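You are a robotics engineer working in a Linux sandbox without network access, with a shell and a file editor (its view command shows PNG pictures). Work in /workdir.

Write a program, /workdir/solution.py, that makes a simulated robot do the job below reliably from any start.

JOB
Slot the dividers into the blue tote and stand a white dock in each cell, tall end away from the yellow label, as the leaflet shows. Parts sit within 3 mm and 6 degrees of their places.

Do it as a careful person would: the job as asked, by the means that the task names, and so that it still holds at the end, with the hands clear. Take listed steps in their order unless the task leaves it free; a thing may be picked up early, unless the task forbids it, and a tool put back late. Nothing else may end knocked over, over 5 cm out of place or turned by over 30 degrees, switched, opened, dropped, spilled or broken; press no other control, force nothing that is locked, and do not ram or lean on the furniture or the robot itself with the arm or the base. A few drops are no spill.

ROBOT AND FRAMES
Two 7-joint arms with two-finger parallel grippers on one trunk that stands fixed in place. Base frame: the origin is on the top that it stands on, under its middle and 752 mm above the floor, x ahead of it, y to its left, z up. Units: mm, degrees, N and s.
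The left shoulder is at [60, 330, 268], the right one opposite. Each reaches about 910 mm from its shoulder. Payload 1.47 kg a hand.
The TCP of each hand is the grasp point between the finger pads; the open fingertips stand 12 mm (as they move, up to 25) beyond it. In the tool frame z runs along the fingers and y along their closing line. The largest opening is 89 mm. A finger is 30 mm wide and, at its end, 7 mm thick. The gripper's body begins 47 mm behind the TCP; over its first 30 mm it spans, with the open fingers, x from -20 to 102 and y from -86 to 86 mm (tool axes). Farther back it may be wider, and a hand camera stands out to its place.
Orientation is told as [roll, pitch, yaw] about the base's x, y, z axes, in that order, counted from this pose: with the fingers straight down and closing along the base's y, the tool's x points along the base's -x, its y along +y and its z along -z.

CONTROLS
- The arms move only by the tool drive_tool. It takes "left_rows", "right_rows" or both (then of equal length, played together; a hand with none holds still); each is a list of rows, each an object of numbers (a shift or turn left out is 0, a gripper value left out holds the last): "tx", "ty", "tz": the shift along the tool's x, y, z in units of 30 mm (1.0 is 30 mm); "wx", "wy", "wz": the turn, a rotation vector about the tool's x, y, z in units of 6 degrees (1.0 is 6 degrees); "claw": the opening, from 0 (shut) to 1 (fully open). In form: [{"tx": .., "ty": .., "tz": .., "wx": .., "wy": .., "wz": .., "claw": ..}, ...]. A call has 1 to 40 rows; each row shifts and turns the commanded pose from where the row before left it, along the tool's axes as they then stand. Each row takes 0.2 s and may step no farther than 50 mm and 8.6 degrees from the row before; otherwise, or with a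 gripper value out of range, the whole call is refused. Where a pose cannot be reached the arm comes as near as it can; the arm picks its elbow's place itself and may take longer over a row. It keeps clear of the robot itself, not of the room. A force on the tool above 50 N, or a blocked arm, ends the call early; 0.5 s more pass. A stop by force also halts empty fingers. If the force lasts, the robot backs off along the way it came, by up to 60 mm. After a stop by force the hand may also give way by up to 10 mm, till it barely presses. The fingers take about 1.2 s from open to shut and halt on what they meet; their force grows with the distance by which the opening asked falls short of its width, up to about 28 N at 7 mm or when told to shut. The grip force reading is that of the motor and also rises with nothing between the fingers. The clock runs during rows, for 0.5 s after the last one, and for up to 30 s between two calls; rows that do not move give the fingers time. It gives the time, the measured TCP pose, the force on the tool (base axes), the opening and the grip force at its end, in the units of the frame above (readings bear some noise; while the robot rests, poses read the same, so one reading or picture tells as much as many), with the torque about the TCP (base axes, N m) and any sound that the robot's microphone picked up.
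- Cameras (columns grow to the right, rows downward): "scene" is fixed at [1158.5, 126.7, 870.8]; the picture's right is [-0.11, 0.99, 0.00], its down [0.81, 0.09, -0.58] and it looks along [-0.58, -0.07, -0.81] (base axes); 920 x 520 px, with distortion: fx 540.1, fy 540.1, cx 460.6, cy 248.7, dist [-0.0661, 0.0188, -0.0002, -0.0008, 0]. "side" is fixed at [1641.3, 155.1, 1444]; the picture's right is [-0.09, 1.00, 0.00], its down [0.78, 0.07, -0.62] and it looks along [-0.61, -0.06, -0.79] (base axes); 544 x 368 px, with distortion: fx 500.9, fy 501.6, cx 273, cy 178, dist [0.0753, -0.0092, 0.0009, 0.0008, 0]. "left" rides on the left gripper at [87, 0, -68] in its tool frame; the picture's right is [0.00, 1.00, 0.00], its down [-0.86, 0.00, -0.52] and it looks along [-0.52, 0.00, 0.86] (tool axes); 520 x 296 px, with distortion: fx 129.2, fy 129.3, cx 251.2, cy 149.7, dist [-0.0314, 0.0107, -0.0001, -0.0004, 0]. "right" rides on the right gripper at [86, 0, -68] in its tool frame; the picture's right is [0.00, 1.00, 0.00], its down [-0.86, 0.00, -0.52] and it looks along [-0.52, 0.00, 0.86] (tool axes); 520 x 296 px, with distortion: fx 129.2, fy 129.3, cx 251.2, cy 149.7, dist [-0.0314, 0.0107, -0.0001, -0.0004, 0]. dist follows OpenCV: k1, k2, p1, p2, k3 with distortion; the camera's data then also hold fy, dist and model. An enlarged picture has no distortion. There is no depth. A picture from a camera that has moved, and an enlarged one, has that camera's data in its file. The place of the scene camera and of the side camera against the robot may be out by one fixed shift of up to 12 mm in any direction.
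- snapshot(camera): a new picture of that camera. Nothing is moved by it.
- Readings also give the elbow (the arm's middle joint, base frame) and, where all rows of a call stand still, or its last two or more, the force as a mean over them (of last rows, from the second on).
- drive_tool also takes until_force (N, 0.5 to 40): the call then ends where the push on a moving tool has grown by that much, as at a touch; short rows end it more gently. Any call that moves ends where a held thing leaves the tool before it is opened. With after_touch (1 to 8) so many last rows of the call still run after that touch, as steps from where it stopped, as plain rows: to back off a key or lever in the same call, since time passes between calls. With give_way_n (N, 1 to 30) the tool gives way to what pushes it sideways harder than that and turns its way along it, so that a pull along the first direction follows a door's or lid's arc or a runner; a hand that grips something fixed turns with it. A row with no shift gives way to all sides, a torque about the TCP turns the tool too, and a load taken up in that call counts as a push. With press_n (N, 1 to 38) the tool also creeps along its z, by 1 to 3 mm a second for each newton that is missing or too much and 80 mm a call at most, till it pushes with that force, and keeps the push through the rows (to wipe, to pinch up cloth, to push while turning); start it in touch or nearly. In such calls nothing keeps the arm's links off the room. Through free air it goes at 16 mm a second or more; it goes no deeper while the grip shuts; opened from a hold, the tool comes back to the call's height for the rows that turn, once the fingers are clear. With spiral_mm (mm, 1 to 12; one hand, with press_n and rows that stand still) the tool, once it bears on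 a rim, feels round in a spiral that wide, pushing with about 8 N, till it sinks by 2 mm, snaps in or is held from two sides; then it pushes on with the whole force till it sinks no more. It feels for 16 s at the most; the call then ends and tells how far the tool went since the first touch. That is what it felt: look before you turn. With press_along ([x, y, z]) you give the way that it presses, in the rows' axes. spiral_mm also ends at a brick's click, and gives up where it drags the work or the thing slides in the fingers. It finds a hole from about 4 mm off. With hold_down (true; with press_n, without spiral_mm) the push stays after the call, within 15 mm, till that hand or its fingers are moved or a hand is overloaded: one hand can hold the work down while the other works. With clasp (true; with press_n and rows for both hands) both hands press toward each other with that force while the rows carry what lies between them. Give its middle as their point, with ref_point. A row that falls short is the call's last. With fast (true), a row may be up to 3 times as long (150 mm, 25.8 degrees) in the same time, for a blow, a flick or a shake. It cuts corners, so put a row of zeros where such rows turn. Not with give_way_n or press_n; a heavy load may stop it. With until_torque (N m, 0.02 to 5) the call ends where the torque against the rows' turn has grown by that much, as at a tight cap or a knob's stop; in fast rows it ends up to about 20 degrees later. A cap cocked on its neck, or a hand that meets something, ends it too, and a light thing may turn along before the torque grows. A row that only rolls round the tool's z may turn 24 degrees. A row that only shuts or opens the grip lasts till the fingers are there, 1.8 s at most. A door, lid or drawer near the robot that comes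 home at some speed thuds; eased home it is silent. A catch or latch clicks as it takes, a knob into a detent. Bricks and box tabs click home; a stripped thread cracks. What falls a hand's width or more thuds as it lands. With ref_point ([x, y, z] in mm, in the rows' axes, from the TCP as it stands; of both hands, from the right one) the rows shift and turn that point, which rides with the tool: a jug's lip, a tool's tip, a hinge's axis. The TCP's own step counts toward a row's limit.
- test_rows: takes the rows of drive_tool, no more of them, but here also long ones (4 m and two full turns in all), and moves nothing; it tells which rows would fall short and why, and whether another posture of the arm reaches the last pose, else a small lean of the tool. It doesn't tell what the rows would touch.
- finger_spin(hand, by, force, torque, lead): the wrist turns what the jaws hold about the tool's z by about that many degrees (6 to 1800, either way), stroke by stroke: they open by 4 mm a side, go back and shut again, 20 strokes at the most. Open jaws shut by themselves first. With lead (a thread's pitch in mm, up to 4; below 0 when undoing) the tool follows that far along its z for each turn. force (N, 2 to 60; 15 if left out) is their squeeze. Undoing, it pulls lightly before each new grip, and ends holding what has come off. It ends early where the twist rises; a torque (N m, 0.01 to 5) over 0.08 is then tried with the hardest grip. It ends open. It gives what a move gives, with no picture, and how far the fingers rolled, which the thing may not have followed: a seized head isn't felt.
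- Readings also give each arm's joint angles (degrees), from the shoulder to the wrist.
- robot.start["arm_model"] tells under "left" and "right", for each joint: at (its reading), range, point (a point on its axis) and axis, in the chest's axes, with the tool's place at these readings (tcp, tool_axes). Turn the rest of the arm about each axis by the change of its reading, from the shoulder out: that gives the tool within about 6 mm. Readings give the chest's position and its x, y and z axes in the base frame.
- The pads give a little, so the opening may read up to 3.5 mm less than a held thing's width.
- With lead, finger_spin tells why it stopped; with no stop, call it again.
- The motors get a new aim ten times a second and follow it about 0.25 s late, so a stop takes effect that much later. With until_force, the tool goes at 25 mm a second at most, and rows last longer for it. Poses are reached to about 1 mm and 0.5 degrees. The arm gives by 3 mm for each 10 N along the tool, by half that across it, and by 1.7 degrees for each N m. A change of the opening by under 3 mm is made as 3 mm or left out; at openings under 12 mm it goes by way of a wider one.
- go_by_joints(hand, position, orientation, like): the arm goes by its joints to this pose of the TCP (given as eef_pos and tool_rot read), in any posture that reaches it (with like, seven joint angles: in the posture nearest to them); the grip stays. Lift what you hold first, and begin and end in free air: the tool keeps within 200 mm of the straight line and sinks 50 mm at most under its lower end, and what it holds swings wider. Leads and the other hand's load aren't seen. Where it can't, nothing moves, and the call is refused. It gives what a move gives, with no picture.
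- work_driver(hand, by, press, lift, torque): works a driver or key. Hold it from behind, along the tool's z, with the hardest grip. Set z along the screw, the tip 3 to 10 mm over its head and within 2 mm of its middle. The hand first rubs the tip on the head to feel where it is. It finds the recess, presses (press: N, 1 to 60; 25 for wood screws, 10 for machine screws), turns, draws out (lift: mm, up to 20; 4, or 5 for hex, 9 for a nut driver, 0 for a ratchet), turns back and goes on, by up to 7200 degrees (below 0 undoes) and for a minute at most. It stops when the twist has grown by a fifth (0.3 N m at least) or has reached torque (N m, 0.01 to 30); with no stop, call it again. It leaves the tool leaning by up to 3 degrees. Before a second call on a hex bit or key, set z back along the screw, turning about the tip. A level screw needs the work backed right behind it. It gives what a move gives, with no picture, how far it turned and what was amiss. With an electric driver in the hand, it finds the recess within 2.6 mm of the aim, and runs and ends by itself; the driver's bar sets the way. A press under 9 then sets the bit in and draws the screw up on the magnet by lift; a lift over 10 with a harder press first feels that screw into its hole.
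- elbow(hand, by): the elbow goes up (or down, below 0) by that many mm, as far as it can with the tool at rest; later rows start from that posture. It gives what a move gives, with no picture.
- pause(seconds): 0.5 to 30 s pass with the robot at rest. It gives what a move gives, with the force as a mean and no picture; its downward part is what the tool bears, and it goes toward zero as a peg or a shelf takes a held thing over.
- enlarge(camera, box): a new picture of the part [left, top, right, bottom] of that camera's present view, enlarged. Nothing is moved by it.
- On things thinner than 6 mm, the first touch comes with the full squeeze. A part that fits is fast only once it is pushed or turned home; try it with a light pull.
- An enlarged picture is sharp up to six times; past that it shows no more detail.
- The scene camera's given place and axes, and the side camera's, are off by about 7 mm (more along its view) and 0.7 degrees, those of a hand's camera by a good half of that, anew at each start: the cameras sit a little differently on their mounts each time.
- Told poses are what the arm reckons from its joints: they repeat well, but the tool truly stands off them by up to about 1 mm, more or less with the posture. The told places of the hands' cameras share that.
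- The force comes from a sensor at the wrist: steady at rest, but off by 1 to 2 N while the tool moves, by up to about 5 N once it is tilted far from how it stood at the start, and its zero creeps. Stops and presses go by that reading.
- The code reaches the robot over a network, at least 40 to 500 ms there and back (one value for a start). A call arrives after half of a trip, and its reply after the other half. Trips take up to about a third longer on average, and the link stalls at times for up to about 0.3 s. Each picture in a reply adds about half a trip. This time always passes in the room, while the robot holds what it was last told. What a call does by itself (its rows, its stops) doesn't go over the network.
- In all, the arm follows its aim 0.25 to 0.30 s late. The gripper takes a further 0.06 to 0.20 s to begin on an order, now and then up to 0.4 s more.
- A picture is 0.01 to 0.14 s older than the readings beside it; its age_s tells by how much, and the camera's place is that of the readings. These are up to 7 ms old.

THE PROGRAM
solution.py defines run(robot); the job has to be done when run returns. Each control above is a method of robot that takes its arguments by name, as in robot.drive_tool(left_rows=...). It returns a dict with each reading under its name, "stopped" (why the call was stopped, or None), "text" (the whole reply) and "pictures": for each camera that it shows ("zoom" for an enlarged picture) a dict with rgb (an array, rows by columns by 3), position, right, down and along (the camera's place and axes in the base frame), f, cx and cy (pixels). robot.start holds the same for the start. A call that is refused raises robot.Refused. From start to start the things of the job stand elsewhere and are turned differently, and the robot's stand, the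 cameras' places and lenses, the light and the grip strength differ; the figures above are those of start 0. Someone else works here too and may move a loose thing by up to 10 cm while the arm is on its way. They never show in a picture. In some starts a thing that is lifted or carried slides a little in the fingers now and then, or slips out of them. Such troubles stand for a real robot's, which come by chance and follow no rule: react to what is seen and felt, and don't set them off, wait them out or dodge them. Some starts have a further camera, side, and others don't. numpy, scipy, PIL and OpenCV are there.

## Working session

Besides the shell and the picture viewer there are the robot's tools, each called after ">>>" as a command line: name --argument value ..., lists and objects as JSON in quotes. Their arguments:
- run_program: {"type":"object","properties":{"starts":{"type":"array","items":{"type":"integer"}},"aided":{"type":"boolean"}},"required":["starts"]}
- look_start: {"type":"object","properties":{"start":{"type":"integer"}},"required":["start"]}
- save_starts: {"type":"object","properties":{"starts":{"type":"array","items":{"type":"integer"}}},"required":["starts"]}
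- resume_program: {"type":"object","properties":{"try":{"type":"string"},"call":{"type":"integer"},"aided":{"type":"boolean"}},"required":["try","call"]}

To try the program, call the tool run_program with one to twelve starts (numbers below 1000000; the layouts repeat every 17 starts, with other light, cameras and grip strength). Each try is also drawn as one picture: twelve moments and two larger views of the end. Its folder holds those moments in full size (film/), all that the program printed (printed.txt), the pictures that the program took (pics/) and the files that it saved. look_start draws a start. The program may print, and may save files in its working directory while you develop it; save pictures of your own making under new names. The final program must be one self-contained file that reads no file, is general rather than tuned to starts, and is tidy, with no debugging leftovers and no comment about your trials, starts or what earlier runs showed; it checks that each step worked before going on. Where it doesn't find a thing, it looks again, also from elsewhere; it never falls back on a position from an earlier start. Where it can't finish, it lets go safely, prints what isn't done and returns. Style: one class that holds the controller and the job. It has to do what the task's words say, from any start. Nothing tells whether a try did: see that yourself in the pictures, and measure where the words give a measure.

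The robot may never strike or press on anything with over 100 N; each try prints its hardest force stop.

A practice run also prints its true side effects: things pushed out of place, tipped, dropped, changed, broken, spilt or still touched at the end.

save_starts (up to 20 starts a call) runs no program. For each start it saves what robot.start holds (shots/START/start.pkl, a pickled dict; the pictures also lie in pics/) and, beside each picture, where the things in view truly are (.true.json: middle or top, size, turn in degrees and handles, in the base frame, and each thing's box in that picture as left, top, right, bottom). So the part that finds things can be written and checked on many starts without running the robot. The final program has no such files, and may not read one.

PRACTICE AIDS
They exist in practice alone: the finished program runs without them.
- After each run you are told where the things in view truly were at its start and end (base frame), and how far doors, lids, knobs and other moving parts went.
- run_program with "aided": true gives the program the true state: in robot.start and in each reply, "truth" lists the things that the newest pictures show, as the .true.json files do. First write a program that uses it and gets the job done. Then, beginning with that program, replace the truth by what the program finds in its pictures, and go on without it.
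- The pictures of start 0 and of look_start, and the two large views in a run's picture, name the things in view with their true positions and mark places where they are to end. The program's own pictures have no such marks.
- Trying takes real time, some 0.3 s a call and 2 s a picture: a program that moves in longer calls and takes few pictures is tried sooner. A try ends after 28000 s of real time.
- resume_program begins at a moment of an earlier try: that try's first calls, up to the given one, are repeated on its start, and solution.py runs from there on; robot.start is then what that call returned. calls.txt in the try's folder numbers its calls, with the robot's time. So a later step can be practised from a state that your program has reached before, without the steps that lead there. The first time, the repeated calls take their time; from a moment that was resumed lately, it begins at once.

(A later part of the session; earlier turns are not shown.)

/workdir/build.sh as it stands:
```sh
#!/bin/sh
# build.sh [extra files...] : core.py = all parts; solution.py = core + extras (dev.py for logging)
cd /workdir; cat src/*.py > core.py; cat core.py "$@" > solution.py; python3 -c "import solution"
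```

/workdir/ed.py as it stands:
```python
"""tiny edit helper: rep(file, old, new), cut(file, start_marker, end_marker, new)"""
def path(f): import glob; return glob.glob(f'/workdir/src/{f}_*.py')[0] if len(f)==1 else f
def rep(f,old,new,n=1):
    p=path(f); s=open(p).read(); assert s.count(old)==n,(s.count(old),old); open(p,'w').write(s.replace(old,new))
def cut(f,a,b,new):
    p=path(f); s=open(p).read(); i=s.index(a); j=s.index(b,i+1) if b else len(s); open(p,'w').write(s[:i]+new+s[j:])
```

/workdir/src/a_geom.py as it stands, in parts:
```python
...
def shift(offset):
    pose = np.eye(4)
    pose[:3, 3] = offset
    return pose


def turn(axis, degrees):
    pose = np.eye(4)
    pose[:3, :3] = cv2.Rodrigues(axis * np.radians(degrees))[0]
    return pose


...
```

```bash
cd /workdir && cat src/f_job.py
```

```text
    # -------- keeping track of the parts

    def missing(self, kind):
        return sum(place.kind is kind for place in self.places) - sum(thing.kind is kind for thing in self.things)

    def forget(self, thing):
        self.things = [other for other in self.things if other is not thing]

    def fit(self, kind, pose, spread, views, *without):
        """The part that the views show near a pose, with a score that tells how plainly."""
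        solids = self.solids(*without)
        pose = polish(kind, search(kind, pose, spread, views, solids), spread, views, solids, pose)
        plainness = score(kind, pose, views, solids)
        flat = settled(kind, inverse(self.tote) @ pose)
        if flat is not None:
            pose = polish(kind, self.tote @ flat, level_spread(flat, 2, 2), views, solids)
        elif kind is not DOCK:
            sunk = clearances(balls_at(placed(pose, kind.corners), 0), solids[:len(LEVELS)]).min(initial=0)
            pose = shift(-sunk * Z) @ pose
        return SimpleNamespace(kind=kind, pose=pose, score=plainness)

    def recognise(self, thing, spread, views):
        """A known part as the views show it, a dock either way round."""
        poses = lookalikes(DOCK, thing.pose) if thing.kind is DOCK else [thing.pose]
        return max((self.fit(thing.kind, pose, spread, views, thing) for pose in poses), key=lambda seen: seen.score)

    def credible(self, thing, views):
        """Whether a dock has room where it seems to be, or a divider shows brown that is no other divider's."""
        if thing.kind is DOCK:
            return has_room(thing.pose, np.vstack([self.solids(), self.furniture()]))
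        others = self.solids(*(other for other in self.things if other.kind is DOCK))[len(GROUND):]
        points, values = placed(thing.pose, box(np.linspace(-90, 90, 12), (0,), (-6, 6))), [[0]]
        free = (clearances(balls_at(points, 2), others) > 0).all(1)
        for view in views:
            cast = redness(np.percentile(self.lenses[view.camera].rgb, 99, axis=(0, 1)))
            brown = redness(sample(view.rgb, project(view, points[None]))[0]) - cast
            shown = in_sight(view, points, self.solids()[len(LEVELS):])
            values.append((brown * free * in_sight(view, points, others, 1000))[shown])
        return np.median(np.hstack(values)) > 0.035

    def adopt(self, found, views):
        """Keeps the credible ones of some new parts. Where that makes too many of a kind, the faintest goes."""
        for thing in sorted(found, key=lambda thing: -thing.score):
            if self.credible(thing, views):
                self.things.append(thing)
            if self.missing(thing.kind) < 0:
                self.forget(min((other for other in self.things if other.kind is thing.kind),
                                key=lambda other: other.score + self.seated(other) - 0.08 * (other is thing)))

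    def detect(self, kind, frame, views, thorough):
        """The unknown parts of one kind that the views may show round a frame."""
        found, sure = [], [thing.pose for thing in self.things if thing.kind is kind and thing.score > SURE]
        for batch in guesses(kind, frame, views, self.solids()):
            for guess in batch:
                if all(max(apart(pose, guess)) > 10 for pose in sure):
                    seen = self.fit(kind, guess, [4, 4, 3, 3, 3, 3], views)
                    if seen.score > SEEN and self.credible(seen, views):
                        found.append(seen)
                        sure += twins(kind, seen.pose) if seen.score > SURE else []
            spots = {tuple(np.round(thing.pose[:2, 3] / 40)) for thing in found if thing.score > SURE}
            if not thorough or (kind is DOCK and len(spots) >= self.missing(kind)):
                break
        return found

    def survey(self, point, thorough):
        """Takes stock round a point from several sides, if thorough of fallen parts too; gives what shows faintly."""
        frame = shift([*point[:2], self.tote[2, 3]]) @ turn(Z, self.heading())
        region, views = placed(frame, box((-130, 130), (-190, 190), (20,))), []
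        for heading in (0, 90, 180, -90) if thorough else (0, 180):
            views.append(self.view(self.go_look(frame[:3, 3], 220, self.heading() + heading), region))
            self.anchor(views[-1], STATION, self.tote, [1.5, 1.5, 1.5, 0.3, 0.3, 0.3])
        views += [self.view(camera, region) for camera in self.fixed_cameras]
        return [thing for kind in KINDS for thing in self.take_stock(kind, frame, views, thorough)]

    def take_stock(self, kind, frame, views, thorough):
        """Brings what is known of one kind round a frame up to date, and gives what shows only faintly."""
        def refit(thing, reach):
            return self.fit(kind, thing.pose, 1.5 + level_spread(thing.pose, reach, reach), views, thing)

        near = [thing for thing in self.things
                if thing.kind is kind and apart(frame, thing.pose)[0] < (190 if thorough else 150)]
        found = []
        for thing, seen in [(thing, refit(thing, 2)) for thing in near if not self.seated(thing)]:
            if seen.score > 0.85 * thing.score:
                thing.pose = seen.pose
            else:
                # It is pushed aside or half hidden, so it stays only if nothing plainer takes its place.
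                self.forget(thing)
                thing.score = min(seen.score + 0.15, PLAIN + 0.05)
                found.append(thing)
        found += self.detect(kind, frame, views, thorough) if self.missing(kind) else []
        self.adopt([thing for thing in found if thing.score > PLAIN], views)
        if kind is (self.open_places() + self.places[-1:])[0].kind:
            for thing in filter(self.seated, near):
                if refit(thing, 0).score < 0.8 * SEEN:
                    self.forget(thing)
        return [thing for thing in found if SEEN < thing.score <= PLAIN and self.credible(thing, views)]

    def find_parts(self, hints):
        """Looks round until every part shows plainly, first at the hints; in the end a fainter one will do."""
        near = list(placed(self.tote, box((-250, 250), (10,), (0,))))
        far = list(placed(self.tote, box((0, -330, 330), (-110, 130), (0,))))
        faint = []
        for point, thorough in chain(product(hints, [True]), product(near + far, [False]), product(far + near, [True])):
            if any(map(self.missing, KINDS)):
                faint += self.survey(point, thorough)
        faint.sort(key=lambda thing: thing.score)
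        self.things += [thing for thing in faint if self.missing(thing.kind)][-1:]

    def seated(self, thing):
        return any(fills(thing, place) for place in self.places)

    def open_places(self):
        return [place for place in self.places if not any(fills(thing, place) for thing in self.things)]

    # -------- planning

    def approach(self, hand, thing, pose, *openings):
        """The cost of bringing the tool to a pose, with the postures behind it and above it; or None."""
        arm, solids = self.arms[hand], self.solids(thing)
        balls = np.vstack([hand_balls(min(opening, WIDEST)) for opening in openings])
        if (not points_down(pose) or np.linalg.norm(pose[:3, 3] - 247 * pose[:3, 2] - arm.points[0]) > 725
                or clearances(moved_balls(pose, balls), solids).min() < -2):
            return None
        best = None
        for swivel in (0, -30, 30):
            postures = [posture(arm, pose, swivel)]
            if postures[0] is not None:
                postures += [solve(arm, stop, postures[0]) for stop in
                             (pose @ shift(-20 * Z), pose @ shift(-HOVER * Z), shift(HOVER * Z) @ pose)]
            if any(joints is None for joints in postures) or near_singular(postures):
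                continue
            room = self.room(hand, postures, balls, solids, MARGIN)
            cost = abs(swivel) / 60 + (AMPLE_ROOM - room) ** 2 / 5 + 6 * max(0, 2.5 - room)
            if room > 0 and (best is None or cost < best.cost):
                best = SimpleNamespace(cost=cost, behind=postures[2], above=postures[3])
        return best

    def plan(self, thing, grasps, targets, any_way=False):
        """The cheapest way, or any, to carry a thing to one of the target poses; or None."""
        best, grasps = None, [hold for hold in grasps if any(points_down(target @ hold.held) for target in targets)]
        for hold, hand in product(sorted(grasps, key=lambda hold: hold.cost), HANDS):
            if best and (any_way or best.cost <= hold.cost):
                break
            start = thing.pose @ hold.start
            failures = sum(max(apart(start, tried)) < 8 for tried in self.tried_grips)
            taking = self.approach(hand, thing, start, hold.opening, hold.opening if hold.draw else hold.width)
            for target in targets if taking else ():
                leaving = self.approach(hand, thing, target @ hold.held, release_opening(hold.width))
                if leaving:
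                    swing = np.abs(taking.above - leaving.above).max() + np.abs(taking.above - self.joints(hand))[1]
                    cost = hold.cost + taking.cost + leaving.cost + swing / 200 + 8 * failures
                    if best is None or cost < best.cost:
                        best = SimpleNamespace(cost=cost, thing=thing, hand=hand, hold=hold, target=target,
                                               taking=taking, leaving=leaving)
        return best

    def spots(self, thing, poses):
        """Those of some poses in the tote's frame where there is room for a thing, the nearest first."""
        skin = balls_at(thing.kind.edges[:, 0], 10 if thing.kind is DOCK else -1)
        solids = self.solids(thing)[len(LEVELS):]
        return sorted((pose for pose in self.tote @ poses if clearances(moved_balls(pose, skin), solids).min() > 0),
                      key=lambda pose: apart(thing.pose, pose)[0])

    def plan_aside(self, thing):
        """A way to put a thing where, and as, it can be taken for seating; or None.

        Failing that, a divider is let go at a slant to lie down by itself, and a fallen dock is turned round first.
        """
        def plan_move(targets, any_way=False):
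            return self.plan(thing, moving_grasps(thing.kind, thing.pose), targets, any_way)

        kind, goal = thing.kind, next(place for place in self.open_places() if place.kind is thing.kind)
        spots = self.spots(thing, SPOTS[kind.name])
        useful = suitable(thing, spots, lambda: self.plan_seating(thing, goal, 2 if kind is DOCK else None))
        plan = plan_move(useful)
        if plan is None and kind is not DOCK:
            return plan_move([shift(10 * Z) @ spot @ turn(X, roll) for spot, roll in product(useful, (35, -35))])
        if plan is None and thing.pose[2, 2] < 0.9:
            falls = [inverse(resting(DOCK, 4)[0]) @ resting(DOCK, face)[0] for face in range(4)]
            return plan_move([pose for fall in falls for pose in suitable(
                thing, [spot @ fall for spot in spots], lambda: plan_move(useful, any_way=True))])
        return plan

    def plan_seating(self, thing, place, choice=None):
        """A way to put a thing into a place, unless another loose part lies there; or None."""
        way_in = box(np.linspace(-1, 1, 41), (-0.8, 0.8), np.linspace(-1, 1.5, 12)) * place.kind.corners[-1]
        strays = self.solids(thing, *filter(self.seated, self.things))[len(GROUND):]
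        if (clearances(balls_at(placed(place.pose, way_in), 1), strays) < 0).any():
            return None
        grasps = sorted(seating_grasps(thing.kind, thing.pose), key=lambda hold: hold.cost)[:choice]
        return self.plan(thing, grasps, twins(thing.kind, shift(DOCK_RELEASE * (thing.kind is DOCK) * Z) @ place.pose))

    def plan_next(self, place):
        """The next carry toward filling a place, or None."""
        def urgency(thing):
            """What lies in the tote or on top of something goes first, then what is nearest."""
            x, y, z = step_between(self.tote, thing.pose)[:3]
            can_wait = max(abs(x), abs(y)) > 125 and z + lowest(thing.kind, np.eye(4)) < 5
            return can_wait, min(np.linalg.norm(thing.pose[:3, 3] - arm.points[0]) for arm in self.arms.values())

        loose = sorted((thing for thing in self.things if thing.kind is place.kind and not self.seated(thing)),
                       key=urgency)
        for _, group in groupby(loose, key=lambda thing: urgency(thing)[0]):
            group = list(group)
            for plan in chain((self.plan_seating(thing, place) for thing in group), map(self.plan_aside, group)):
                if plan:
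                    return plan
        return None

    def plan_leaflet(self, place):
        """Where the leaflet has to stand for the next carry to become possible."""
        origin = self.leaflet
        try:
            for offset in (0, 130, -130, 190, -190):
                self.leaflet = self.leaflet_home @ shift(offset * X)
                way = np.linspace(placed(origin, LEAFLET.edges[:, 0]), placed(self.leaflet, LEAFLET.edges[:, 0]), 8)
                if (clearances(balls_at(np.vstack(way), 4), self.solids()[len(LEVELS):]).min() > 0
                        and clearances(self.trunk, self.furniture()).min() > 0 and self.plan_next(place)):
                    return self.leaflet
        finally:
            self.leaflet = origin
        self.things = [thing for thing in self.things if self.seated(thing)]
        raise RuntimeError(f"no {place.kind.name} can be taken")

    # -------- carrying

    def check_load(self):
        """Raises if what was held is no longer between the fingers."""
        if self.load and ("left the tool" in str(self.readings["stopped"])
                          or self.opening(self.load.hand) < 0.55 * self.load.hold.width):
            thing, self.load = self.load.thing, None
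            self.forget(thing)
            raise RuntimeError(f"a {thing.kind.name} slipped out")

    def pick(self, plan):
        hand, thing, hold = plan.hand, plan.thing, plan.hold
        self.reach(hand, plan.taking.behind)
        self.set_jaws(hand, hold.opening + 30)
        views = [self.view(hand, placed(thing.pose, 1.3 * thing.kind.corners))]
        seen = self.recognise(thing, level_spread(thing.pose, 3, 2), views)
        if seen.score < SEEN:
            self.forget(thing)
            raise RuntimeError(f"a {thing.kind.name} is not where it was")
        turned, thing.pose = apart(thing.pose, seen.pose)[1] > 15, seen.pose
        if turned:
            raise RuntimeError(f"a {thing.kind.name} stands another way round than it seemed to")
        start = thing.pose @ hold.start
        self.set_jaws(hand, hold.opening)
        self.glide(hand, start @ shift(-(HOVER - 15) * Z))
        self.glide(hand, start @ shift(3 * hold.press * Z), pace=2, force=6)
        if step_between(self.tool(hand), start)[2] < 4:
            if hold.press:
                self.glide(hand, self.tool(hand) @ shift(hold.press * Z))
            if hold.draw:
                self.set_jaws(hand, 12)
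                self.glide(hand, start @ shift(-hold.draw * Z), pace=1.5)
            self.set_jaws(hand, 0)
        if abs(self.opening(hand) - hold.width) > 0.8 + 0.2 * hold.width:
            self.forget(thing)
            self.let_go(hand, hold.opening)
            raise RuntimeError(f"a {thing.kind.name} could not be gripped")
        plan.grip, self.load = hold.held, plan
        self.glide(hand, shift(HOVER * Z) @ self.tool(hand))
        self.check_load()

    def tote_views(self, hand, kind, pose):
        """Close views of a part at the tote, each set right by the tote's rim."""
        points = np.vstack([placed(pose, kind.corners), placed(self.tote, TOTE.corners[1::2])])
        views = [self.view(camera, points) for camera in [hand] + self.fixed_cameras]
        for view in views:
            self.anchor(view, TOTE, self.tote, [1, 1, 1, 0.3, 0.3, 0.3])
        close = self.view(hand, placed(pose, 1.2 * kind.corners))
        close.pose = views[0].pose
        return [close] + views[1:]

    def line_up(self, rise):
        """Moves the load to that far above its target, by where the pictures show it to be in the fingers."""
        load, thing = self.load, self.load.thing
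        self.glide(load.hand, shift(rise * Z) @ load.target @ load.grip)
        for _ in range(3):
            self.check_load()
            thing.pose = self.tool(load.hand) @ inverse(load.grip)
            views = self.tote_views(load.hand, thing.kind, thing.pose)
            seen = self.fit(thing.kind, thing.pose, slide_spread(load.grip), views, thing)
            goal, grip = shift(rise * Z) @ load.target, inverse(seen.pose) @ self.tool(load.hand)
            if seen.score > SEEN and max(apart(grip, load.hold.held)) < 15 and self.can_glide(load.hand, goal @ grip):
                load.grip = grip
            self.glide(load.hand, goal @ load.grip)
            if corner_gap(seen.kind, seen.pose, goal) < 1.2:
                break

    def lower(self):
        """Lowers the load on to its target, and tells whether it came down there."""
        load = self.load
        rise = 8 + max(0, self.tote[2, 3] + RIM - lowest(load.thing.kind, load.target))
        self.line_up(rise)
        end = shift(-1.5 * Z) @ load.target @ shift(-DOCK_SKID * (load.thing.kind is DOCK) * Y)
        self.glide(load.hand, end @ load.grip, pace=3, force=8)
        short = self.tool(load.hand)[2, 3] - (load.target @ load.grip)[2, 3]
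        if short > 8:
            self.check_load()
            self.glide(load.hand, shift((rise - short) * Z) @ self.tool(load.hand))
        return short <= 8

    def let_go(self, hand, opening):
        self.load = None
        self.set_jaws(hand, opening)
        self.glide(hand, self.tool(hand) @ shift(-HOVER * Z))

    def put(self, plan):
        """Sets the load down at its target and sees how it stands; what will not go down there is taken back."""
        hand, thing, origin = plan.hand, plan.thing, plan.thing.pose
        self.travel(hand, plan.leaving.above)
        if not any(self.lower() for _ in range(3)):
            if not plan.hold.draw:
                self.glide(hand, skeleton(self.arms[hand], plan.leaving.above)[0])
                self.travel(hand, plan.taking.above)
                plan.target = origin
                self.lower()
            raise RuntimeError(f"a {thing.kind.name} would not go down")
        self.let_go(hand, release_opening(self.opening(hand)))
        thing.pose = plan.target
        views = self.tote_views(hand, thing.kind, thing.pose)
        seen = self.recognise(thing, [2 if thing.kind is DOCK else 0.3, 2, 3, 1, 1, 2], views)
        if seen.score < SEEN or corner_gap(thing.kind, seen.pose, thing.pose) > 8:
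            self.forget(thing)
            raise RuntimeError(f"a {thing.kind.name} did not stay as it was put")
        thing.pose = seen.pose

    def carry(self, plan):
        """Carries out a plan. Its grip counts against later plans until the part is seated."""
        self.tried_grips.append(plan.thing.pose @ plan.hold.start)
        self.pick(plan)
        self.put(plan)
        if self.seated(plan.thing):
            self.tried_grips = []

    def move_leaflet(self, goal):
        """Takes the leaflet by its top edge and moves it along its length, barely off the table."""
        ways = [(self.approach(hand, None, self.leaflet @ hold.held, hold.opening), hand, hold)
                for hand, hold in product(HANDS, leaflet_grasps())]
        ways = [(way, hand, hold) for way, hand, hold in ways
                if way and solve(self.arms[hand], goal @ hold.held, way.behind) is not None]
        if not ways:
            raise RuntimeError("the leaflet is out of reach")
        way, hand, hold = min(ways, key=lambda choice: choice[0].cost + choice[2].cost + abs(choice[0].behind[6]) / 90)
        self.reach(hand, way.behind)
        self.set_jaws(hand, hold.opening)
        if self.glide(hand, self.leaflet @ hold.held, force=4):
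            self.set_jaws(hand, 0)
            for stop in (shift(4 * Z) @ self.leaflet, shift(4 * Z) @ goal, goal):
                self.glide(hand, stop @ hold.held)
            self.leaflet = self.tool(hand) @ inverse(hold.held)
        self.let_go(hand, hold.opening)
        self.park(hand)
        self.find_leaflet([self.view(camera) for camera in self.lenses])

    # -------- the job

    def free_hands(self):
        """Sets down what is still held, and lifts the hands off the work."""
        if self.load:
            hand, thing = self.load.hand, self.load.thing
            self.glide(hand, shift(-self.tool(hand)[2, 3] * Z) @ self.tool(hand), pace=4, force=4)
            self.let_go(hand, release_opening(self.opening(hand)))
            self.forget(thing)
        for hand in HANDS:
            if self.tool(hand)[2, 3] < 110:
                self.glide(hand, shift((120 - self.tool(hand)[2, 3]) * Z) @ self.tool(hand))

    def pack(self):
        hints, setbacks = [], 0
        for _ in range(90):
            try:
                if not self.places:
                    self.find_workplace()
                if setbacks or not self.things:
                    self.find_parts(hints)
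                if not self.open_places():
                    return
                plan = self.plan_next(self.open_places()[0])
                if plan:
                    self.carry(plan)
                    hints, setbacks = [], 0
                else:
                    self.move_leaflet(self.plan_leaflet(self.open_places()[0]))
            except (RuntimeError, self.robot.Refused) as setback:
                print(f"Setback: {setback}.")
                lower_hand = min((self.tool(hand)[:3, 3] for hand in HANDS), key=lambda point: point[2])
                hints = [lower_hand] if self.things else []
                self.free_hands()
                setbacks += 1
                if setbacks > 7:
                    return

    def run(self):
        self.pack()
        for _ in range(3):
            if self.places and corner_gap(LEAFLET, self.leaflet, self.leaflet_home) > 20:
                with suppress(RuntimeError, self.robot.Refused):
                    self.move_leaflet(self.leaflet_home)
        for hand in HANDS:
            with suppress(RuntimeError, self.robot.Refused):
                self.park(hand)
        undone = [place.kind.name for place in self.open_places()] if self.places else ["everything"]
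        print("Not in place: " + ", ".join(undone) + "." if undone else "The tote is packed.")


def run(robot):
    TotePacker(robot).run()
```

```bash
cd /workdir && cat src/b_vision.py
```

```text
# ---------------------------------------------------------------- pictures

def make_view(picture, camera, mount, balls):
    """A picture with its lens, its told and its corrected pose, and the robot's balls at that moment."""
    told = shift(picture["position"])
    told[:3, :3] = Rotation.from_matrix(np.c_[picture["right"], picture["down"], picture["along"]]).as_matrix()
    return SimpleNamespace(
        camera=camera, rgb=np.asarray(picture["rgb"], np.float32), told=told, pose=told @ motion(mount),
        focal=np.array([picture["f"], picture.get("fy", picture["f"])]), dist=picture.get("dist"),
        centre=np.array([picture["cx"], picture["cy"]]) - 0.5, balls=balls, cache={})


def project(view, points):
    local = (points - view.pose[:3, 3]) @ view.pose[:3, :3]
    flat = np.clip(local[..., :2] / np.maximum(local[..., 2:], 1e-3), -5, 5)
    if view.dist is not None:
        k1, k2, p1, p2, k3 = view.dist
        square = (flat ** 2).sum(-1, keepdims=True)
        gain = 1 + square * (k1 + square * (k2 + square * k3)) + 2 * (flat @ [p2, p1])[..., None]
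        flat = flat * gain + square * [p2, p1]
    return flat * view.focal + view.centre


def sample(image, pixels):
    """The image's values at an array of pixels with two leading axes; zero outside it."""
    return cv2.remap(image, pixels.astype(np.float32), None, cv2.INTER_LINEAR)


def channel(view, colour):
    """An image in which things of that colour are bright."""
    if colour not in view.cache:
        red, green, blue = np.moveaxis(view.rgb, 2, 0)
        view.cache[colour] = {
            "white": lambda: view.rgb.mean(2) - 0.6 * np.abs(cv2.GaussianBlur(red - blue, (0, 0), 0.7)),
            "blue": lambda: 0.5 * (blue - red),
            "tan": lambda: 1.5 * np.maximum(red - blue, -10),
            "yellow": lambda: 200 * (green - blue - 2 * np.abs(red - green)) / (green + blue + 20),
            "black": lambda: -blue}[colour]()
    return view.cache[colour]


def redness(colours):
    return (colours[..., 0] - colours[..., 1]) / (colours.sum(-1) + 20)


def falls(image, blur):
    """For each pixel the way in which the image falls; its length nears 1 on a clear edge."""
    smooth = cv2.GaussianBlur(image, (0, 0), blur)
    slope = -np.dstack(np.gradient(smooth)[::-1]) * np.hypot(blur, 1)
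    return slope / (np.linalg.norm(slope, axis=2, keepdims=True) + 4)


def in_sight(view, points, solids, behind=-4):
    """Which points lie in the picture, with neither the robot nor a solid in front of them or that far behind."""
    eye, pixels = view.pose[:3, 3], project(view, points)
    seen = ((pixels > 3) & (pixels < np.array(view.rgb.shape[1::-1]) - 4)).all(1)
    depths, rays = np.linalg.norm(points - eye, axis=1), unit(points - eye)
    balls = view.balls[np.linalg.norm(view.balls[:, :3] - eye, axis=1) > view.balls[:, 3] + 12]
    along = rays @ (balls[:, :3] - eye).T
    across = ((balls[:, :3] - eye) ** 2).sum(1) - along ** 2
    seen &= ~((across < balls[:, 3] ** 2) & (along > 0) & (along < depths[:, None])).any(1)
    if len(solids):
        rates = np.einsum("ri,spi->rsp", rays, solids[..., :3]) + 1e-9
        crossings = -(solids[..., :3] @ eye + solids[..., 3]) / rates
        enter, leave = np.where(rates < 0, crossings, 0).max(2), np.where(rates > 0, crossings, 1e9).min(2)
        seen &= ~((enter < leave) & (enter < depths[:, None] + behind)).any(1)
    return seen


def facing(kind, pose, eye):
    """The edge samples that show from the eye: points, directions and the ways toward their darker side."""
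    points, tangents, normal, outward, other_normal, other_outward = np.moveaxis(kind.edges, 1, 0)
    to_eye = (eye - pose[:3, 3]) @ pose[:3, :3] - points
    first, second = (normal * to_eye).sum(1) > 0, (other_normal * to_eye).sum(1) > 0
    lighter = (normal - other_normal) @ pose[2, :3]
    outward = np.where((first & (~second | (lighter > 0)))[:, None], outward, other_outward)
    shown = (first ^ second) | (first & second & (np.abs(lighter) > 0.5) & (kind.colour == "white"))
    return np.array([points, points + tangents, points + outward])[:, shown]


def crossing(pixels, ahead, beyond):
    """Unit steps across the edges that run from pixels to ahead, toward beyond."""
    across = unit(ahead - pixels) @ [[0, 1], [-1, 0]]
    return across * np.sign(((beyond - pixels) * across).sum(1))[:, None]


def outline(kind, pose, view, solids):
    """The shape's edge samples that are in sight, with the ways in which the picture falls across them."""
    samples = facing(kind, pose, view.pose[:3, 3])
    samples = samples[:, in_sight(view, placed(pose, samples[0]), solids)]
    pixels = project(view, placed(pose, samples))
    scale = view.focal[0] / np.linalg.norm(pose[:3, 3] - view.pose[:3, 3])
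    return SimpleNamespace(view=view, points=samples[0], pixels=pixels[0], across=crossing(*pixels), scale=scale)


def outlines(kind, pose, views, solids):
    return [line for line in (outline(kind, pose, view, solids) for view in views) if len(line.points) > 3]


def agreement(kind, poses, lines, blur):
    """How well the outlines lie on edges of the pictures (up to 1) for each pose, at a blur in mm."""
    total, count = np.zeros(len(poses)), 10
    for line in lines:
        key = kind.colour, 2 ** int(np.clip(np.round(np.log2(blur * line.scale)), 0, 3))
        if key not in line.view.cache:
            line.view.cache[key] = falls(channel(line.view, kind.colour), key[1]).astype(np.float32)
        found = sample(line.view.cache[key], project(line.view, placed(poses, line.points)))
        total += np.einsum("pei,ei->p", found, line.across)
        count += len(line.points)
    return total / count


def score(kind, pose, views, solids):
    return agreement(kind, pose[None], outlines(kind, pose, views, solids), 0.7)[0]


def search(kind, pose, spread, views, solids, rounds=7, count=250):
    """Narrows a cloud of poses, spread so widely in the shape's own axes, down on the pictures' edges."""
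    random = np.random.default_rng(0)
    mean, scatter = np.zeros(6), np.diag(np.square(spread) + 1e-6)
    for index in range(rounds):
        if index % 2 == 0:
            lines = outlines(kind, pose @ motion(mean), views, solids)
        steps = np.vstack([mean, random.multivariate_normal(mean, scatter, count)])
        blur = max(0.7, 0.5 * np.median(spread[:3]) * 0.65 ** index)
        best = steps[np.argsort(-agreement(kind, pose @ motion(steps), lines, blur))[:count // 16]]
        mean, scatter = best[:count // 40].mean(0), 0.8 * np.cov(best.T) + 0.15 * scatter
    return pose @ motion(mean)


def locate(kind, pose, spread, views, solids):
    """Like search, for a spread so wide that the edges half fit in several places."""
    poses = pose @ motion(np.random.default_rng(0).uniform(-2.5, 2.5, (12000, 6)) * spread)
    lines = outlines(kind, pose, views, solids)
    fits = np.hstack([agreement(kind, batch, lines, spread[0] / 5) for batch in np.split(poses, 24)])
    poses = [search(kind, guess, np.divide(spread, [4, 4, 2, 1, 1, 1]), views, solids, 9)
             for guess in poses[np.argsort(-fits)[:12]]]
    return max(poses, key=lambda pose: score(kind, pose, views, solids))


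def sound(kind, pose, eye, views, solids):
    """The best fit for a divider that shows at a pose from one eye, and may be higher or lower on that line of sight."""
    sight = eye - pose[:3, 3]
    poses = [search(kind, shift(sight * rise / sight[2]) @ pose, [10, 3, 3, 12, 3, 3], views, solids, 9)
             for rise in range(-20, 45, 8)]
    poses.append(locate(kind, pose, [10, 10, 10, 12, 5, 5], views, solids))
    return max(poses, key=lambda pose: score(kind, pose, views, solids))


def rummage(frame, views, solids):
    """Rough poses for a dock that may lie in any attitude on the solids round a frame."""
    random, ranked = np.random.default_rng(0), []
    for corner in box(range(-180, 180, 72), range(-180, 180, 72), (0,)):
        middles = placed(frame, corner + random.uniform(0, (72, 72, 90), (700, 3)))
        middles = middles[np.abs(clearances(balls_at(middles, 26), solids).min(1)) < 12]
        for swing in Rotation.random(400 * (len(middles) > 0), random_state=random).as_rotvec(degrees=True):
            poses = motion(np.c_[middles, np.tile(swing, (len(middles), 1))])
            fits = agreement(DOCK, poses, outlines(DOCK, poses.mean(0), views, NO_SOLIDS), 3)
            ranked.append((fits.max(), poses[fits.argmax()].copy()))
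    return [pose for _, pose in sorted(ranked, key=lambda entry: -entry[0])[:80]]


def sift(poses, views, solids):
    """Refines rough poses of a dock, tries the better ones every way up, and gives the best."""
    for flips, count in ((FLIPS[:1], 6), (FLIPS, 3), (FLIPS, 6)):
        poses = [search(DOCK, pose @ flip, [4, 4, 4, 8, 8, 8], views, solids, 8) for pose in poses for flip in flips]
        poses = sorted(poses, key=lambda pose: -score(DOCK, pose, views, solids) - 0.1 * has_room(pose, solids))[:count]
    return poses


def edge_pixels(kind, line, reach):
    """The outline's samples that have a clear edge within reach pixels, moved on to that edge."""
    offsets = np.arange(-reach - 2, reach + 2.1, 0.25)
    sideways = np.arange(-2, 3)[:, None] * (line.across @ [[0, 1], [-1, 0]])[:, None, None]
    grid = line.pixels[:, None, None] + offsets[:, None, None] * line.across[:, None, None] + sideways
    profiles = map_coordinates(channel(line.view, kind.colour), [grid[..., 1], grid[..., 0]], order=1, mode="nearest")
    slopes = -4 * gaussian_filter1d(profiles.mean(2), 2.5, axis=1, order=1)
    peaks = slopes[:, 8:-8].argmax(1) + 8
    before, top, after = (slopes[np.arange(len(peaks)), peaks + k] for k in (-1, 0, 1))
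    clear = (top > 2.5) & (top > before) & (top > after)
    moves = offsets[peaks] + 0.125 * (before - after) / np.minimum(before - 2 * top + after, -1e-9)
    return SimpleNamespace(view=line.view, points=line.points[clear], across=line.across[clear], scale=line.scale,
                           pixels=(line.pixels + moves[:, None] * line.across)[clear])


def misses(line, poses):
    """How far each sample is off its edge for each pose, in units of the edge's uncertainty."""
    gaps = project(line.view, placed(poses, line.points)) - line.pixels
    return (gaps * line.across).sum(-1) / max(1.0, 0.6 * line.scale)


def polish(kind, pose, spread, views, solids, prior=None):
    """Fits a pose that is nearly right to the edges; it is held to prior within spread."""
    prior = pose if prior is None else prior
    step, stiffness = step_between(prior, pose), np.maximum(spread, 0.01) ** -2.0
    for reach in (2.0, 1.0):
        lines = [edge_pixels(kind, line, max(1.5, reach * line.scale))
                 for line in outlines(kind, prior @ motion(step), views, solids)]
        for _ in range(4 if lines else 0):
            poses = prior @ motion(step + 0.01 * np.eye(7, 6, -1))
            errors = np.hstack([misses(line, poses) for line in lines])
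            rates = (errors[1:] - errors[0]) / 0.01
            weighted = 0.2 * rates / (1 + errors[0] ** 2)
            step -= np.linalg.solve(weighted @ rates.T + np.diag(stiffness), weighted @ errors[0] + stiffness * step)
    return prior @ motion(step)


def match(kind, poses, view, half_size, count):
    """Slides poses that share one place over the table in one view, and gives those that fit best."""
    pitch, eye, middle = 2.0, view.pose[:3, 3], poses[0][:2, 3]
    band = 8 * eye[2] / half_size
    heights = placed(poses, kind.corners)[..., 2]
    level = max(heights.max() - band / 2, heights.mean())
    xs, ys = (np.arange(-half_size, half_size, pitch) + centre for centre in middle)
    grid = np.dstack([*np.meshgrid(xs, ys), np.full((len(ys), len(xs)), level)])
    blur = max(0.3, 0.7 * view.focal[0] / np.linalg.norm(poses[0][:3, 3] - eye))
    flat = sample(cv2.GaussianBlur(channel(view, kind.colour), (0, 0), blur), project(view, grid))
    slopes = cv2.split(falls(flat, 1.0).astype(np.float32))
    best, best_index = np.zeros(flat.shape, np.float32), np.zeros(flat.shape, int)
    for index, pose in enumerate(poses):
        samples = placed(pose, facing(kind, pose, eye))
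        rays = samples[:, np.abs(samples[0, :, 2] - level) < band] - eye
        cells = (eye[:2] + rays[..., :2] * (level - eye[2]) / rays[..., 2:] - middle) / pitch
        radius = int(np.abs(cells).max(initial=0)) + 1
        kernel = np.zeros((2 * radius + 1, 2 * radius + 1, 2), np.float32)
        columns, rows = np.round(cells[0].T).astype(int) + radius
        np.add.at(kernel, (rows, columns), crossing(*cells) / (len(rows) + 10))
        fit = sum(cv2.filter2D(slope, -1, part) for slope, part in zip(slopes, cv2.split(kernel)))
        best_index[fit > best] = index
        best = np.maximum(best, fit)
    peaks = np.argwhere((best == cv2.dilate(best, np.ones((11, 11)))) & (best > 0.2))
    peaks = sorted(map(tuple, peaks), key=lambda peak: -best[peak])[:count]
    return [shift([xs[j] - middle[0], ys[i] - middle[1], 0]) @ poses[best_index[i, j]] for i, j in peaks]
```

```bash
cd /workdir && python3 - <<'E'
from ed import *
rep('src/f_job.py', "shift(10 * Z) @ spot @ turn(X, roll) for spot, roll in product(useful, (35, -35))", "shift(12 * Z) @ spot @ turn(X, roll) for spot, roll in product(useful, (45, -45))")
E
awk 'length>120' src/*.py; ./build.sh dev.py; cat simall.sh; time sh simall.sh 2>&1 | tail -25
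```

```text
    """The best fit for a divider that shows at a pose from one eye, and may be higher or lower on that line of sight."""
export OMP_NUM_THREADS=1; (timeout 560 python3 sim.py 0 1 2 3 4 5 6 7 > v/s1.txt 2>&1 &  timeout 560 python3 sim.py 8 9 10 11 12 13 14 15 16 > v/s2.txt 2>&1; wait); grep -hv "is packed" v/s1.txt v/s2.txt | uniq | cut -c1-280
0 [] [ 24. 218. -12.   7.] [ 10. 202.  -9.   5.] lL0 lL0 lL0 cL3 cL6 dL1 dL0 dL0 dL1 dL1 dL0 dL1 dL13 dL*45:26 dL1 dR*45:0 dR0 LEAF130 dL*15:0 dL0 dL*30:1 dL1 LEAF-130 moves 72 41s
1 [] [ 26. 241. -13.   6.] [ 30. 205.  -9.   5.] lL0 lL0 lL0 cL7 cL21 dL1 dL0 dL0 dL1 dL1 dL0 dL6 dL10 dL26 dR*45:0 dR0 LEAF130 dL0 dL1 LEAF-130 moves 68 37s
2 [] [-19. 211.  -6.   1.] [-11. 206.  -9.   0.] lL0 lL0 lL1 cL14 cL3 dL1 dL0 dL0 dL1 dL1 dL0 dL3 dL19 dL*30:12 dL1 LEAF130 dL0 dL0 dL1 LEAF-130 moves 66 46s
3 [] [  4. 201.  -5.   1.] [ 13. 195.  -9.   1.] lR0 lR0 lR0 cR0 cR0 dR5 dL2 dL0 dL1 dL1 dR0 dR0 dR1 dR1 dR0 dR0 dR*15:0 dR1 moves 67 11s
4 [] [ 66. 223. -11.  -5.] [ 59. 203.  -9.  -6.] lL0 lL0 lL0 cL0 cL0 dL1 dL0 dL0 dL1 dL1 dL0 dL1 dL1 dL2 dL10 dL12 LEAF130 dL*30:0 dL1 LEAF-130 moves 60 18s
5 [] [-54. 222.  -9.  -6.] [-48. 211.  -9.  -7.] lL3 lR0 lL0 cL7 cL21 dR1 dL0 dL1 dL1 dL1 dR0 dL12 dL6 dR*45:0 dR1 LEAF130 dL0 dL*45:1 dL0 dL*45:0 dL1 LEAF-130 moves 92 46s
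6 [] [ 47. 198.  -5.  -1.] [ 38. 190.  -9.  -1.] lL0 lL0 lL0 cL0 cL0 dL1 dL0 dL0 dL1 dL1 dL0 dL0 dL1 dL3 dL*30:5 dL1 dL*30:2 dL0 LEAF130 dL1 LEAF-130 moves 69 22s
7 [] [ 27. 203.  -5.   3.] [ 38. 192.  -9.   3.] lL0 lL0 lL0 cL0 cL0 dL1 dL0 dL0 dL1 dL1 dL0 dL0 dL1 dL1 dL14 dL2 LEAF130 dL1 LEAF-130 moves 56 13s
8 [] [ 39. 202.  -8.  -9.] [ 47. 207.  -9.  -9.] lL0 lL0 lL0 cL0 cL0 dL1 dL0 dL0 dL1 dL1 dL0 dL0 dL1 dL1 dL*45:3 dL10 LEAF130 dL*45:1 dL0 LEAF-130 moves 62 24s
9 [] [-49. 209. -12.   3.] [-22. 200.  -9.   5.] lR0 lR0 lR0 cL0 cL0 dR1 dL1 dR0 dL1 dL1 dL0 dR0 dR1 dL1 dR0 dL1 dL1 moves 79 9s
10 [] [ 51. 222. -13.   9.] [ 65. 205.  -9.   7.] lL0 lL0 lL0 cL1 cL3 dL1 dL0 dL0 dL1 dL1 dL0 dL2 dL5 dL10 dL*30:6 dL0 dL*60:19 dL0 dL*60:23 dL1 moves 59 30s
11 [] [ 68. 203.  -9.  -4.] [ 70. 205.  -9.  -4.] lL0 lL0 lL0 cL0 cL0 dL1 dL0 dL0 dL1 dL1 dL0 dL0 dL3 dL1 dL0 dL2 dL*60:2 dL1 moves 54 13s
12 [] [ 64. 195. -12.   3.] [ 70. 188.  -9.   2.] lL0 lL0 lL0 cL0 cL0 dR1 dL0 dL0 dL1 dL1 dL0 dL0 dL2 dL2 dL0 dL2 dL*45:4 dL2 moves 59 13s
13 [] [ 11. 193. -13.   1.] [ 12. 202.  -9.   0.] lL0 lL0 lL0 cL8 cL4 dL1 dL0 dL0 dL1 dL1 dL0 dL4 dL7 dL24 dL7 dL*45:10 dL1 LEAF130 dL1 LEAF-130 moves 63 27s
14 [] [ 13. 218. -11.   6.] [ 19. 209.  -9.   5.] lL1 lL0 lL0 cL10 cL3 dR1 dL0 dL0 dL1 dL1 dL0 dL2 dL*30:9 dL1 dL*30:24 dL1 LEAF130 dL0 dL0 dL0 LEAF-130 moves 72 64s
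15 [] [ -0. 210.  -8.  -4.] [  5. 192.  -9.  -3.] lL0 lL0 lL0 cL2 cL4 dL1 dL0 dL0 dL1 dL1 dL0 dL4 dL15 dL8 dL4 dL25 LEAF130 dL0 LEAF-130 moves 57 18s
16 [] [-26. 223. -14.   6.] [  8. 190.  -9.   2.] lR0 lR0 lR0 cL0 cL1 dL1 dL1 dL1 dR1 dR1 dL4 dR0 dL2 dR1 dL6 dR0 !noik dR1 moves 78 8s
real	3m55.430s
user	7m15.229s
sys	0m3.531s
```

```bash
cd /workdir && cat sim.py; python3 - <<'E'
from ed import *
rep('src/b_vision.py', '"""The best fit for a divider that shows at a pose from one eye, and may be higher or lower on that line of sight."""', '"""The best fit for a divider that shows at a pose from one eye, but may be higher or lower along its sight."""')
E
./build.sh dev.py; awk 'length>120' src/*.py
```

```text
"""planner-only dry run on the saved layouts"""
from dv import *
L=pickle.load(open('layouts.pkl','rb'))
class Rb:
    class Refused(Exception): pass
class Dry(TotePacker):
    def __init__(s,i):
        r=Rb(); r.start=pickle.load(open(f'shots/{i}/start.pkl','rb')); super().__init__(r); s.i=i; s.log=[]; s.moves=0
    def setj(s,h,q):
        p=skeleton(s.arms[h],q)[0]; s.readings[h+'_joint angles']=q; s.readings[h+'_eef_pos']=p[:3,3]; s.readings[h+'_tool_rot']=Rotation.from_matrix((p@FINGERS_DOWN)[:3,:3]).as_euler('xyz',degrees=True)
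    def call(s,c,**a): s.moves+=1; s.setj(a['hand'],np.array(a['like']))
    def glide(s,h,g,**k):
        q=s.joints(h); a=s.tool(h); st=step_between(a,g)
        for f in (.25,.5,.75,1):
            q=solve(s.arms[h],a@motion(st*f),q)
            if q is None: s.log.append('!noik'); return True
            if s.rests and s.places and not getattr(s,'lf',0):
                r=s.room(h,[q],hand_balls(s.opening(h)),NO_SOLIDS)
                if r<0: s.log.append('!%.0f'%r)
        s.setj(h,q); return True
    def set_jaws(s,h,o): s.readings[h+'_opening']=min(WIDEST,max(o,getattr(s,'w',0)))
    def view(s,c,p=None): return make_view(s.robot.start['pictures'][c],c,s.mounts[c],s.body({h:a.at for h,a in s.arms.items()}))
    def calibrate_hand(s,h): pass
    def calibrate_fixed(s,c):
        s.tote=L[s.i]['F']; super().calibrate_fixed(c)
    def find_leaflet(s,views):
        super().find_leaflet([v for v in views if v.camera!='side']); s.log.append(str(step_between(L[s.i]['F'],s.leaflet)[[0,1,2,5]].round()))
    def measure_tote(s):
        for h in (90,-90): s.go_look(s.tote[:3,3],140,s.heading()+h)
    def find_parts(s,h=()):
        if s.things: return
        for u,h in product((-250,250),(0,180)): s.go_look(placed(s.tote,np.array([[u,10,0]]))[0],220,s.heading()+h)
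        N=lambda k,p: SimpleNamespace(kind=k,pose=p,score=1)
        s.things=[N(LONG,s.tote@shift([-240,v,17])) for v in (64,102,140)]+[N(CROSS,s.tote@shift([240,v,17])) for v in (64,102)]+[N(DOCK,D) for D in L[s.i]['docks']]
        s.things=[t for t in s.things if step_between(s.tote,t.pose)[1]<240]
        s.places=s.places[:len(s.things)]
    def fit(s,k,p,*a):
        f=settled(k,inverse(s.tote)@p); return SimpleNamespace(kind=k,pose=p if f is None else s.tote@f,score=1)
    def tote_views(s,*a): return []
    def free_hands(s): raise KeyError
    def pick(s,p):
        s.w=p.hold.width; s.log.append('%s%s%s%.0f'%(p.thing.kind.name[0],p.hand[0].upper(),'' if abs(step_between(s.tote,p.target)[0])<100 else '*%.0f:'%np.degrees(np.arccos(-(p.thing.pose@p.hold.start)[2,2]*.99999)),p.taking.cost+p.leaving.cost)); super().pick(p)
    def move_leaflet(s,g):
        s.log.append('LEAF%.0f'%step_between(s.leaflet,g)[0]); s.lf=1; s.w=3; f=s.find_leaflet; s.find_leaflet=lambda *a:0; super().move_leaflet(g); s.lf=0
if __name__=='__main__':
  for i in map(int,sys.argv[1:]):
    t=time.time(); d=Dry(i); 
    try: d.run()
    except KeyError: pickle.dump({k:v for k,v in vars(d).items() if k not in('robot','find_leaflet')},open(f'v/dry{i}.pkl','wb'))
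    print(i,[step_between(d.tote,t.pose)[[0,1,5]].round() for t in d.things if not d.seated(t)][:2],' '.join(d.log),'moves',d.moves,'%.0fs'%(time.time()-t),flush=True)
```

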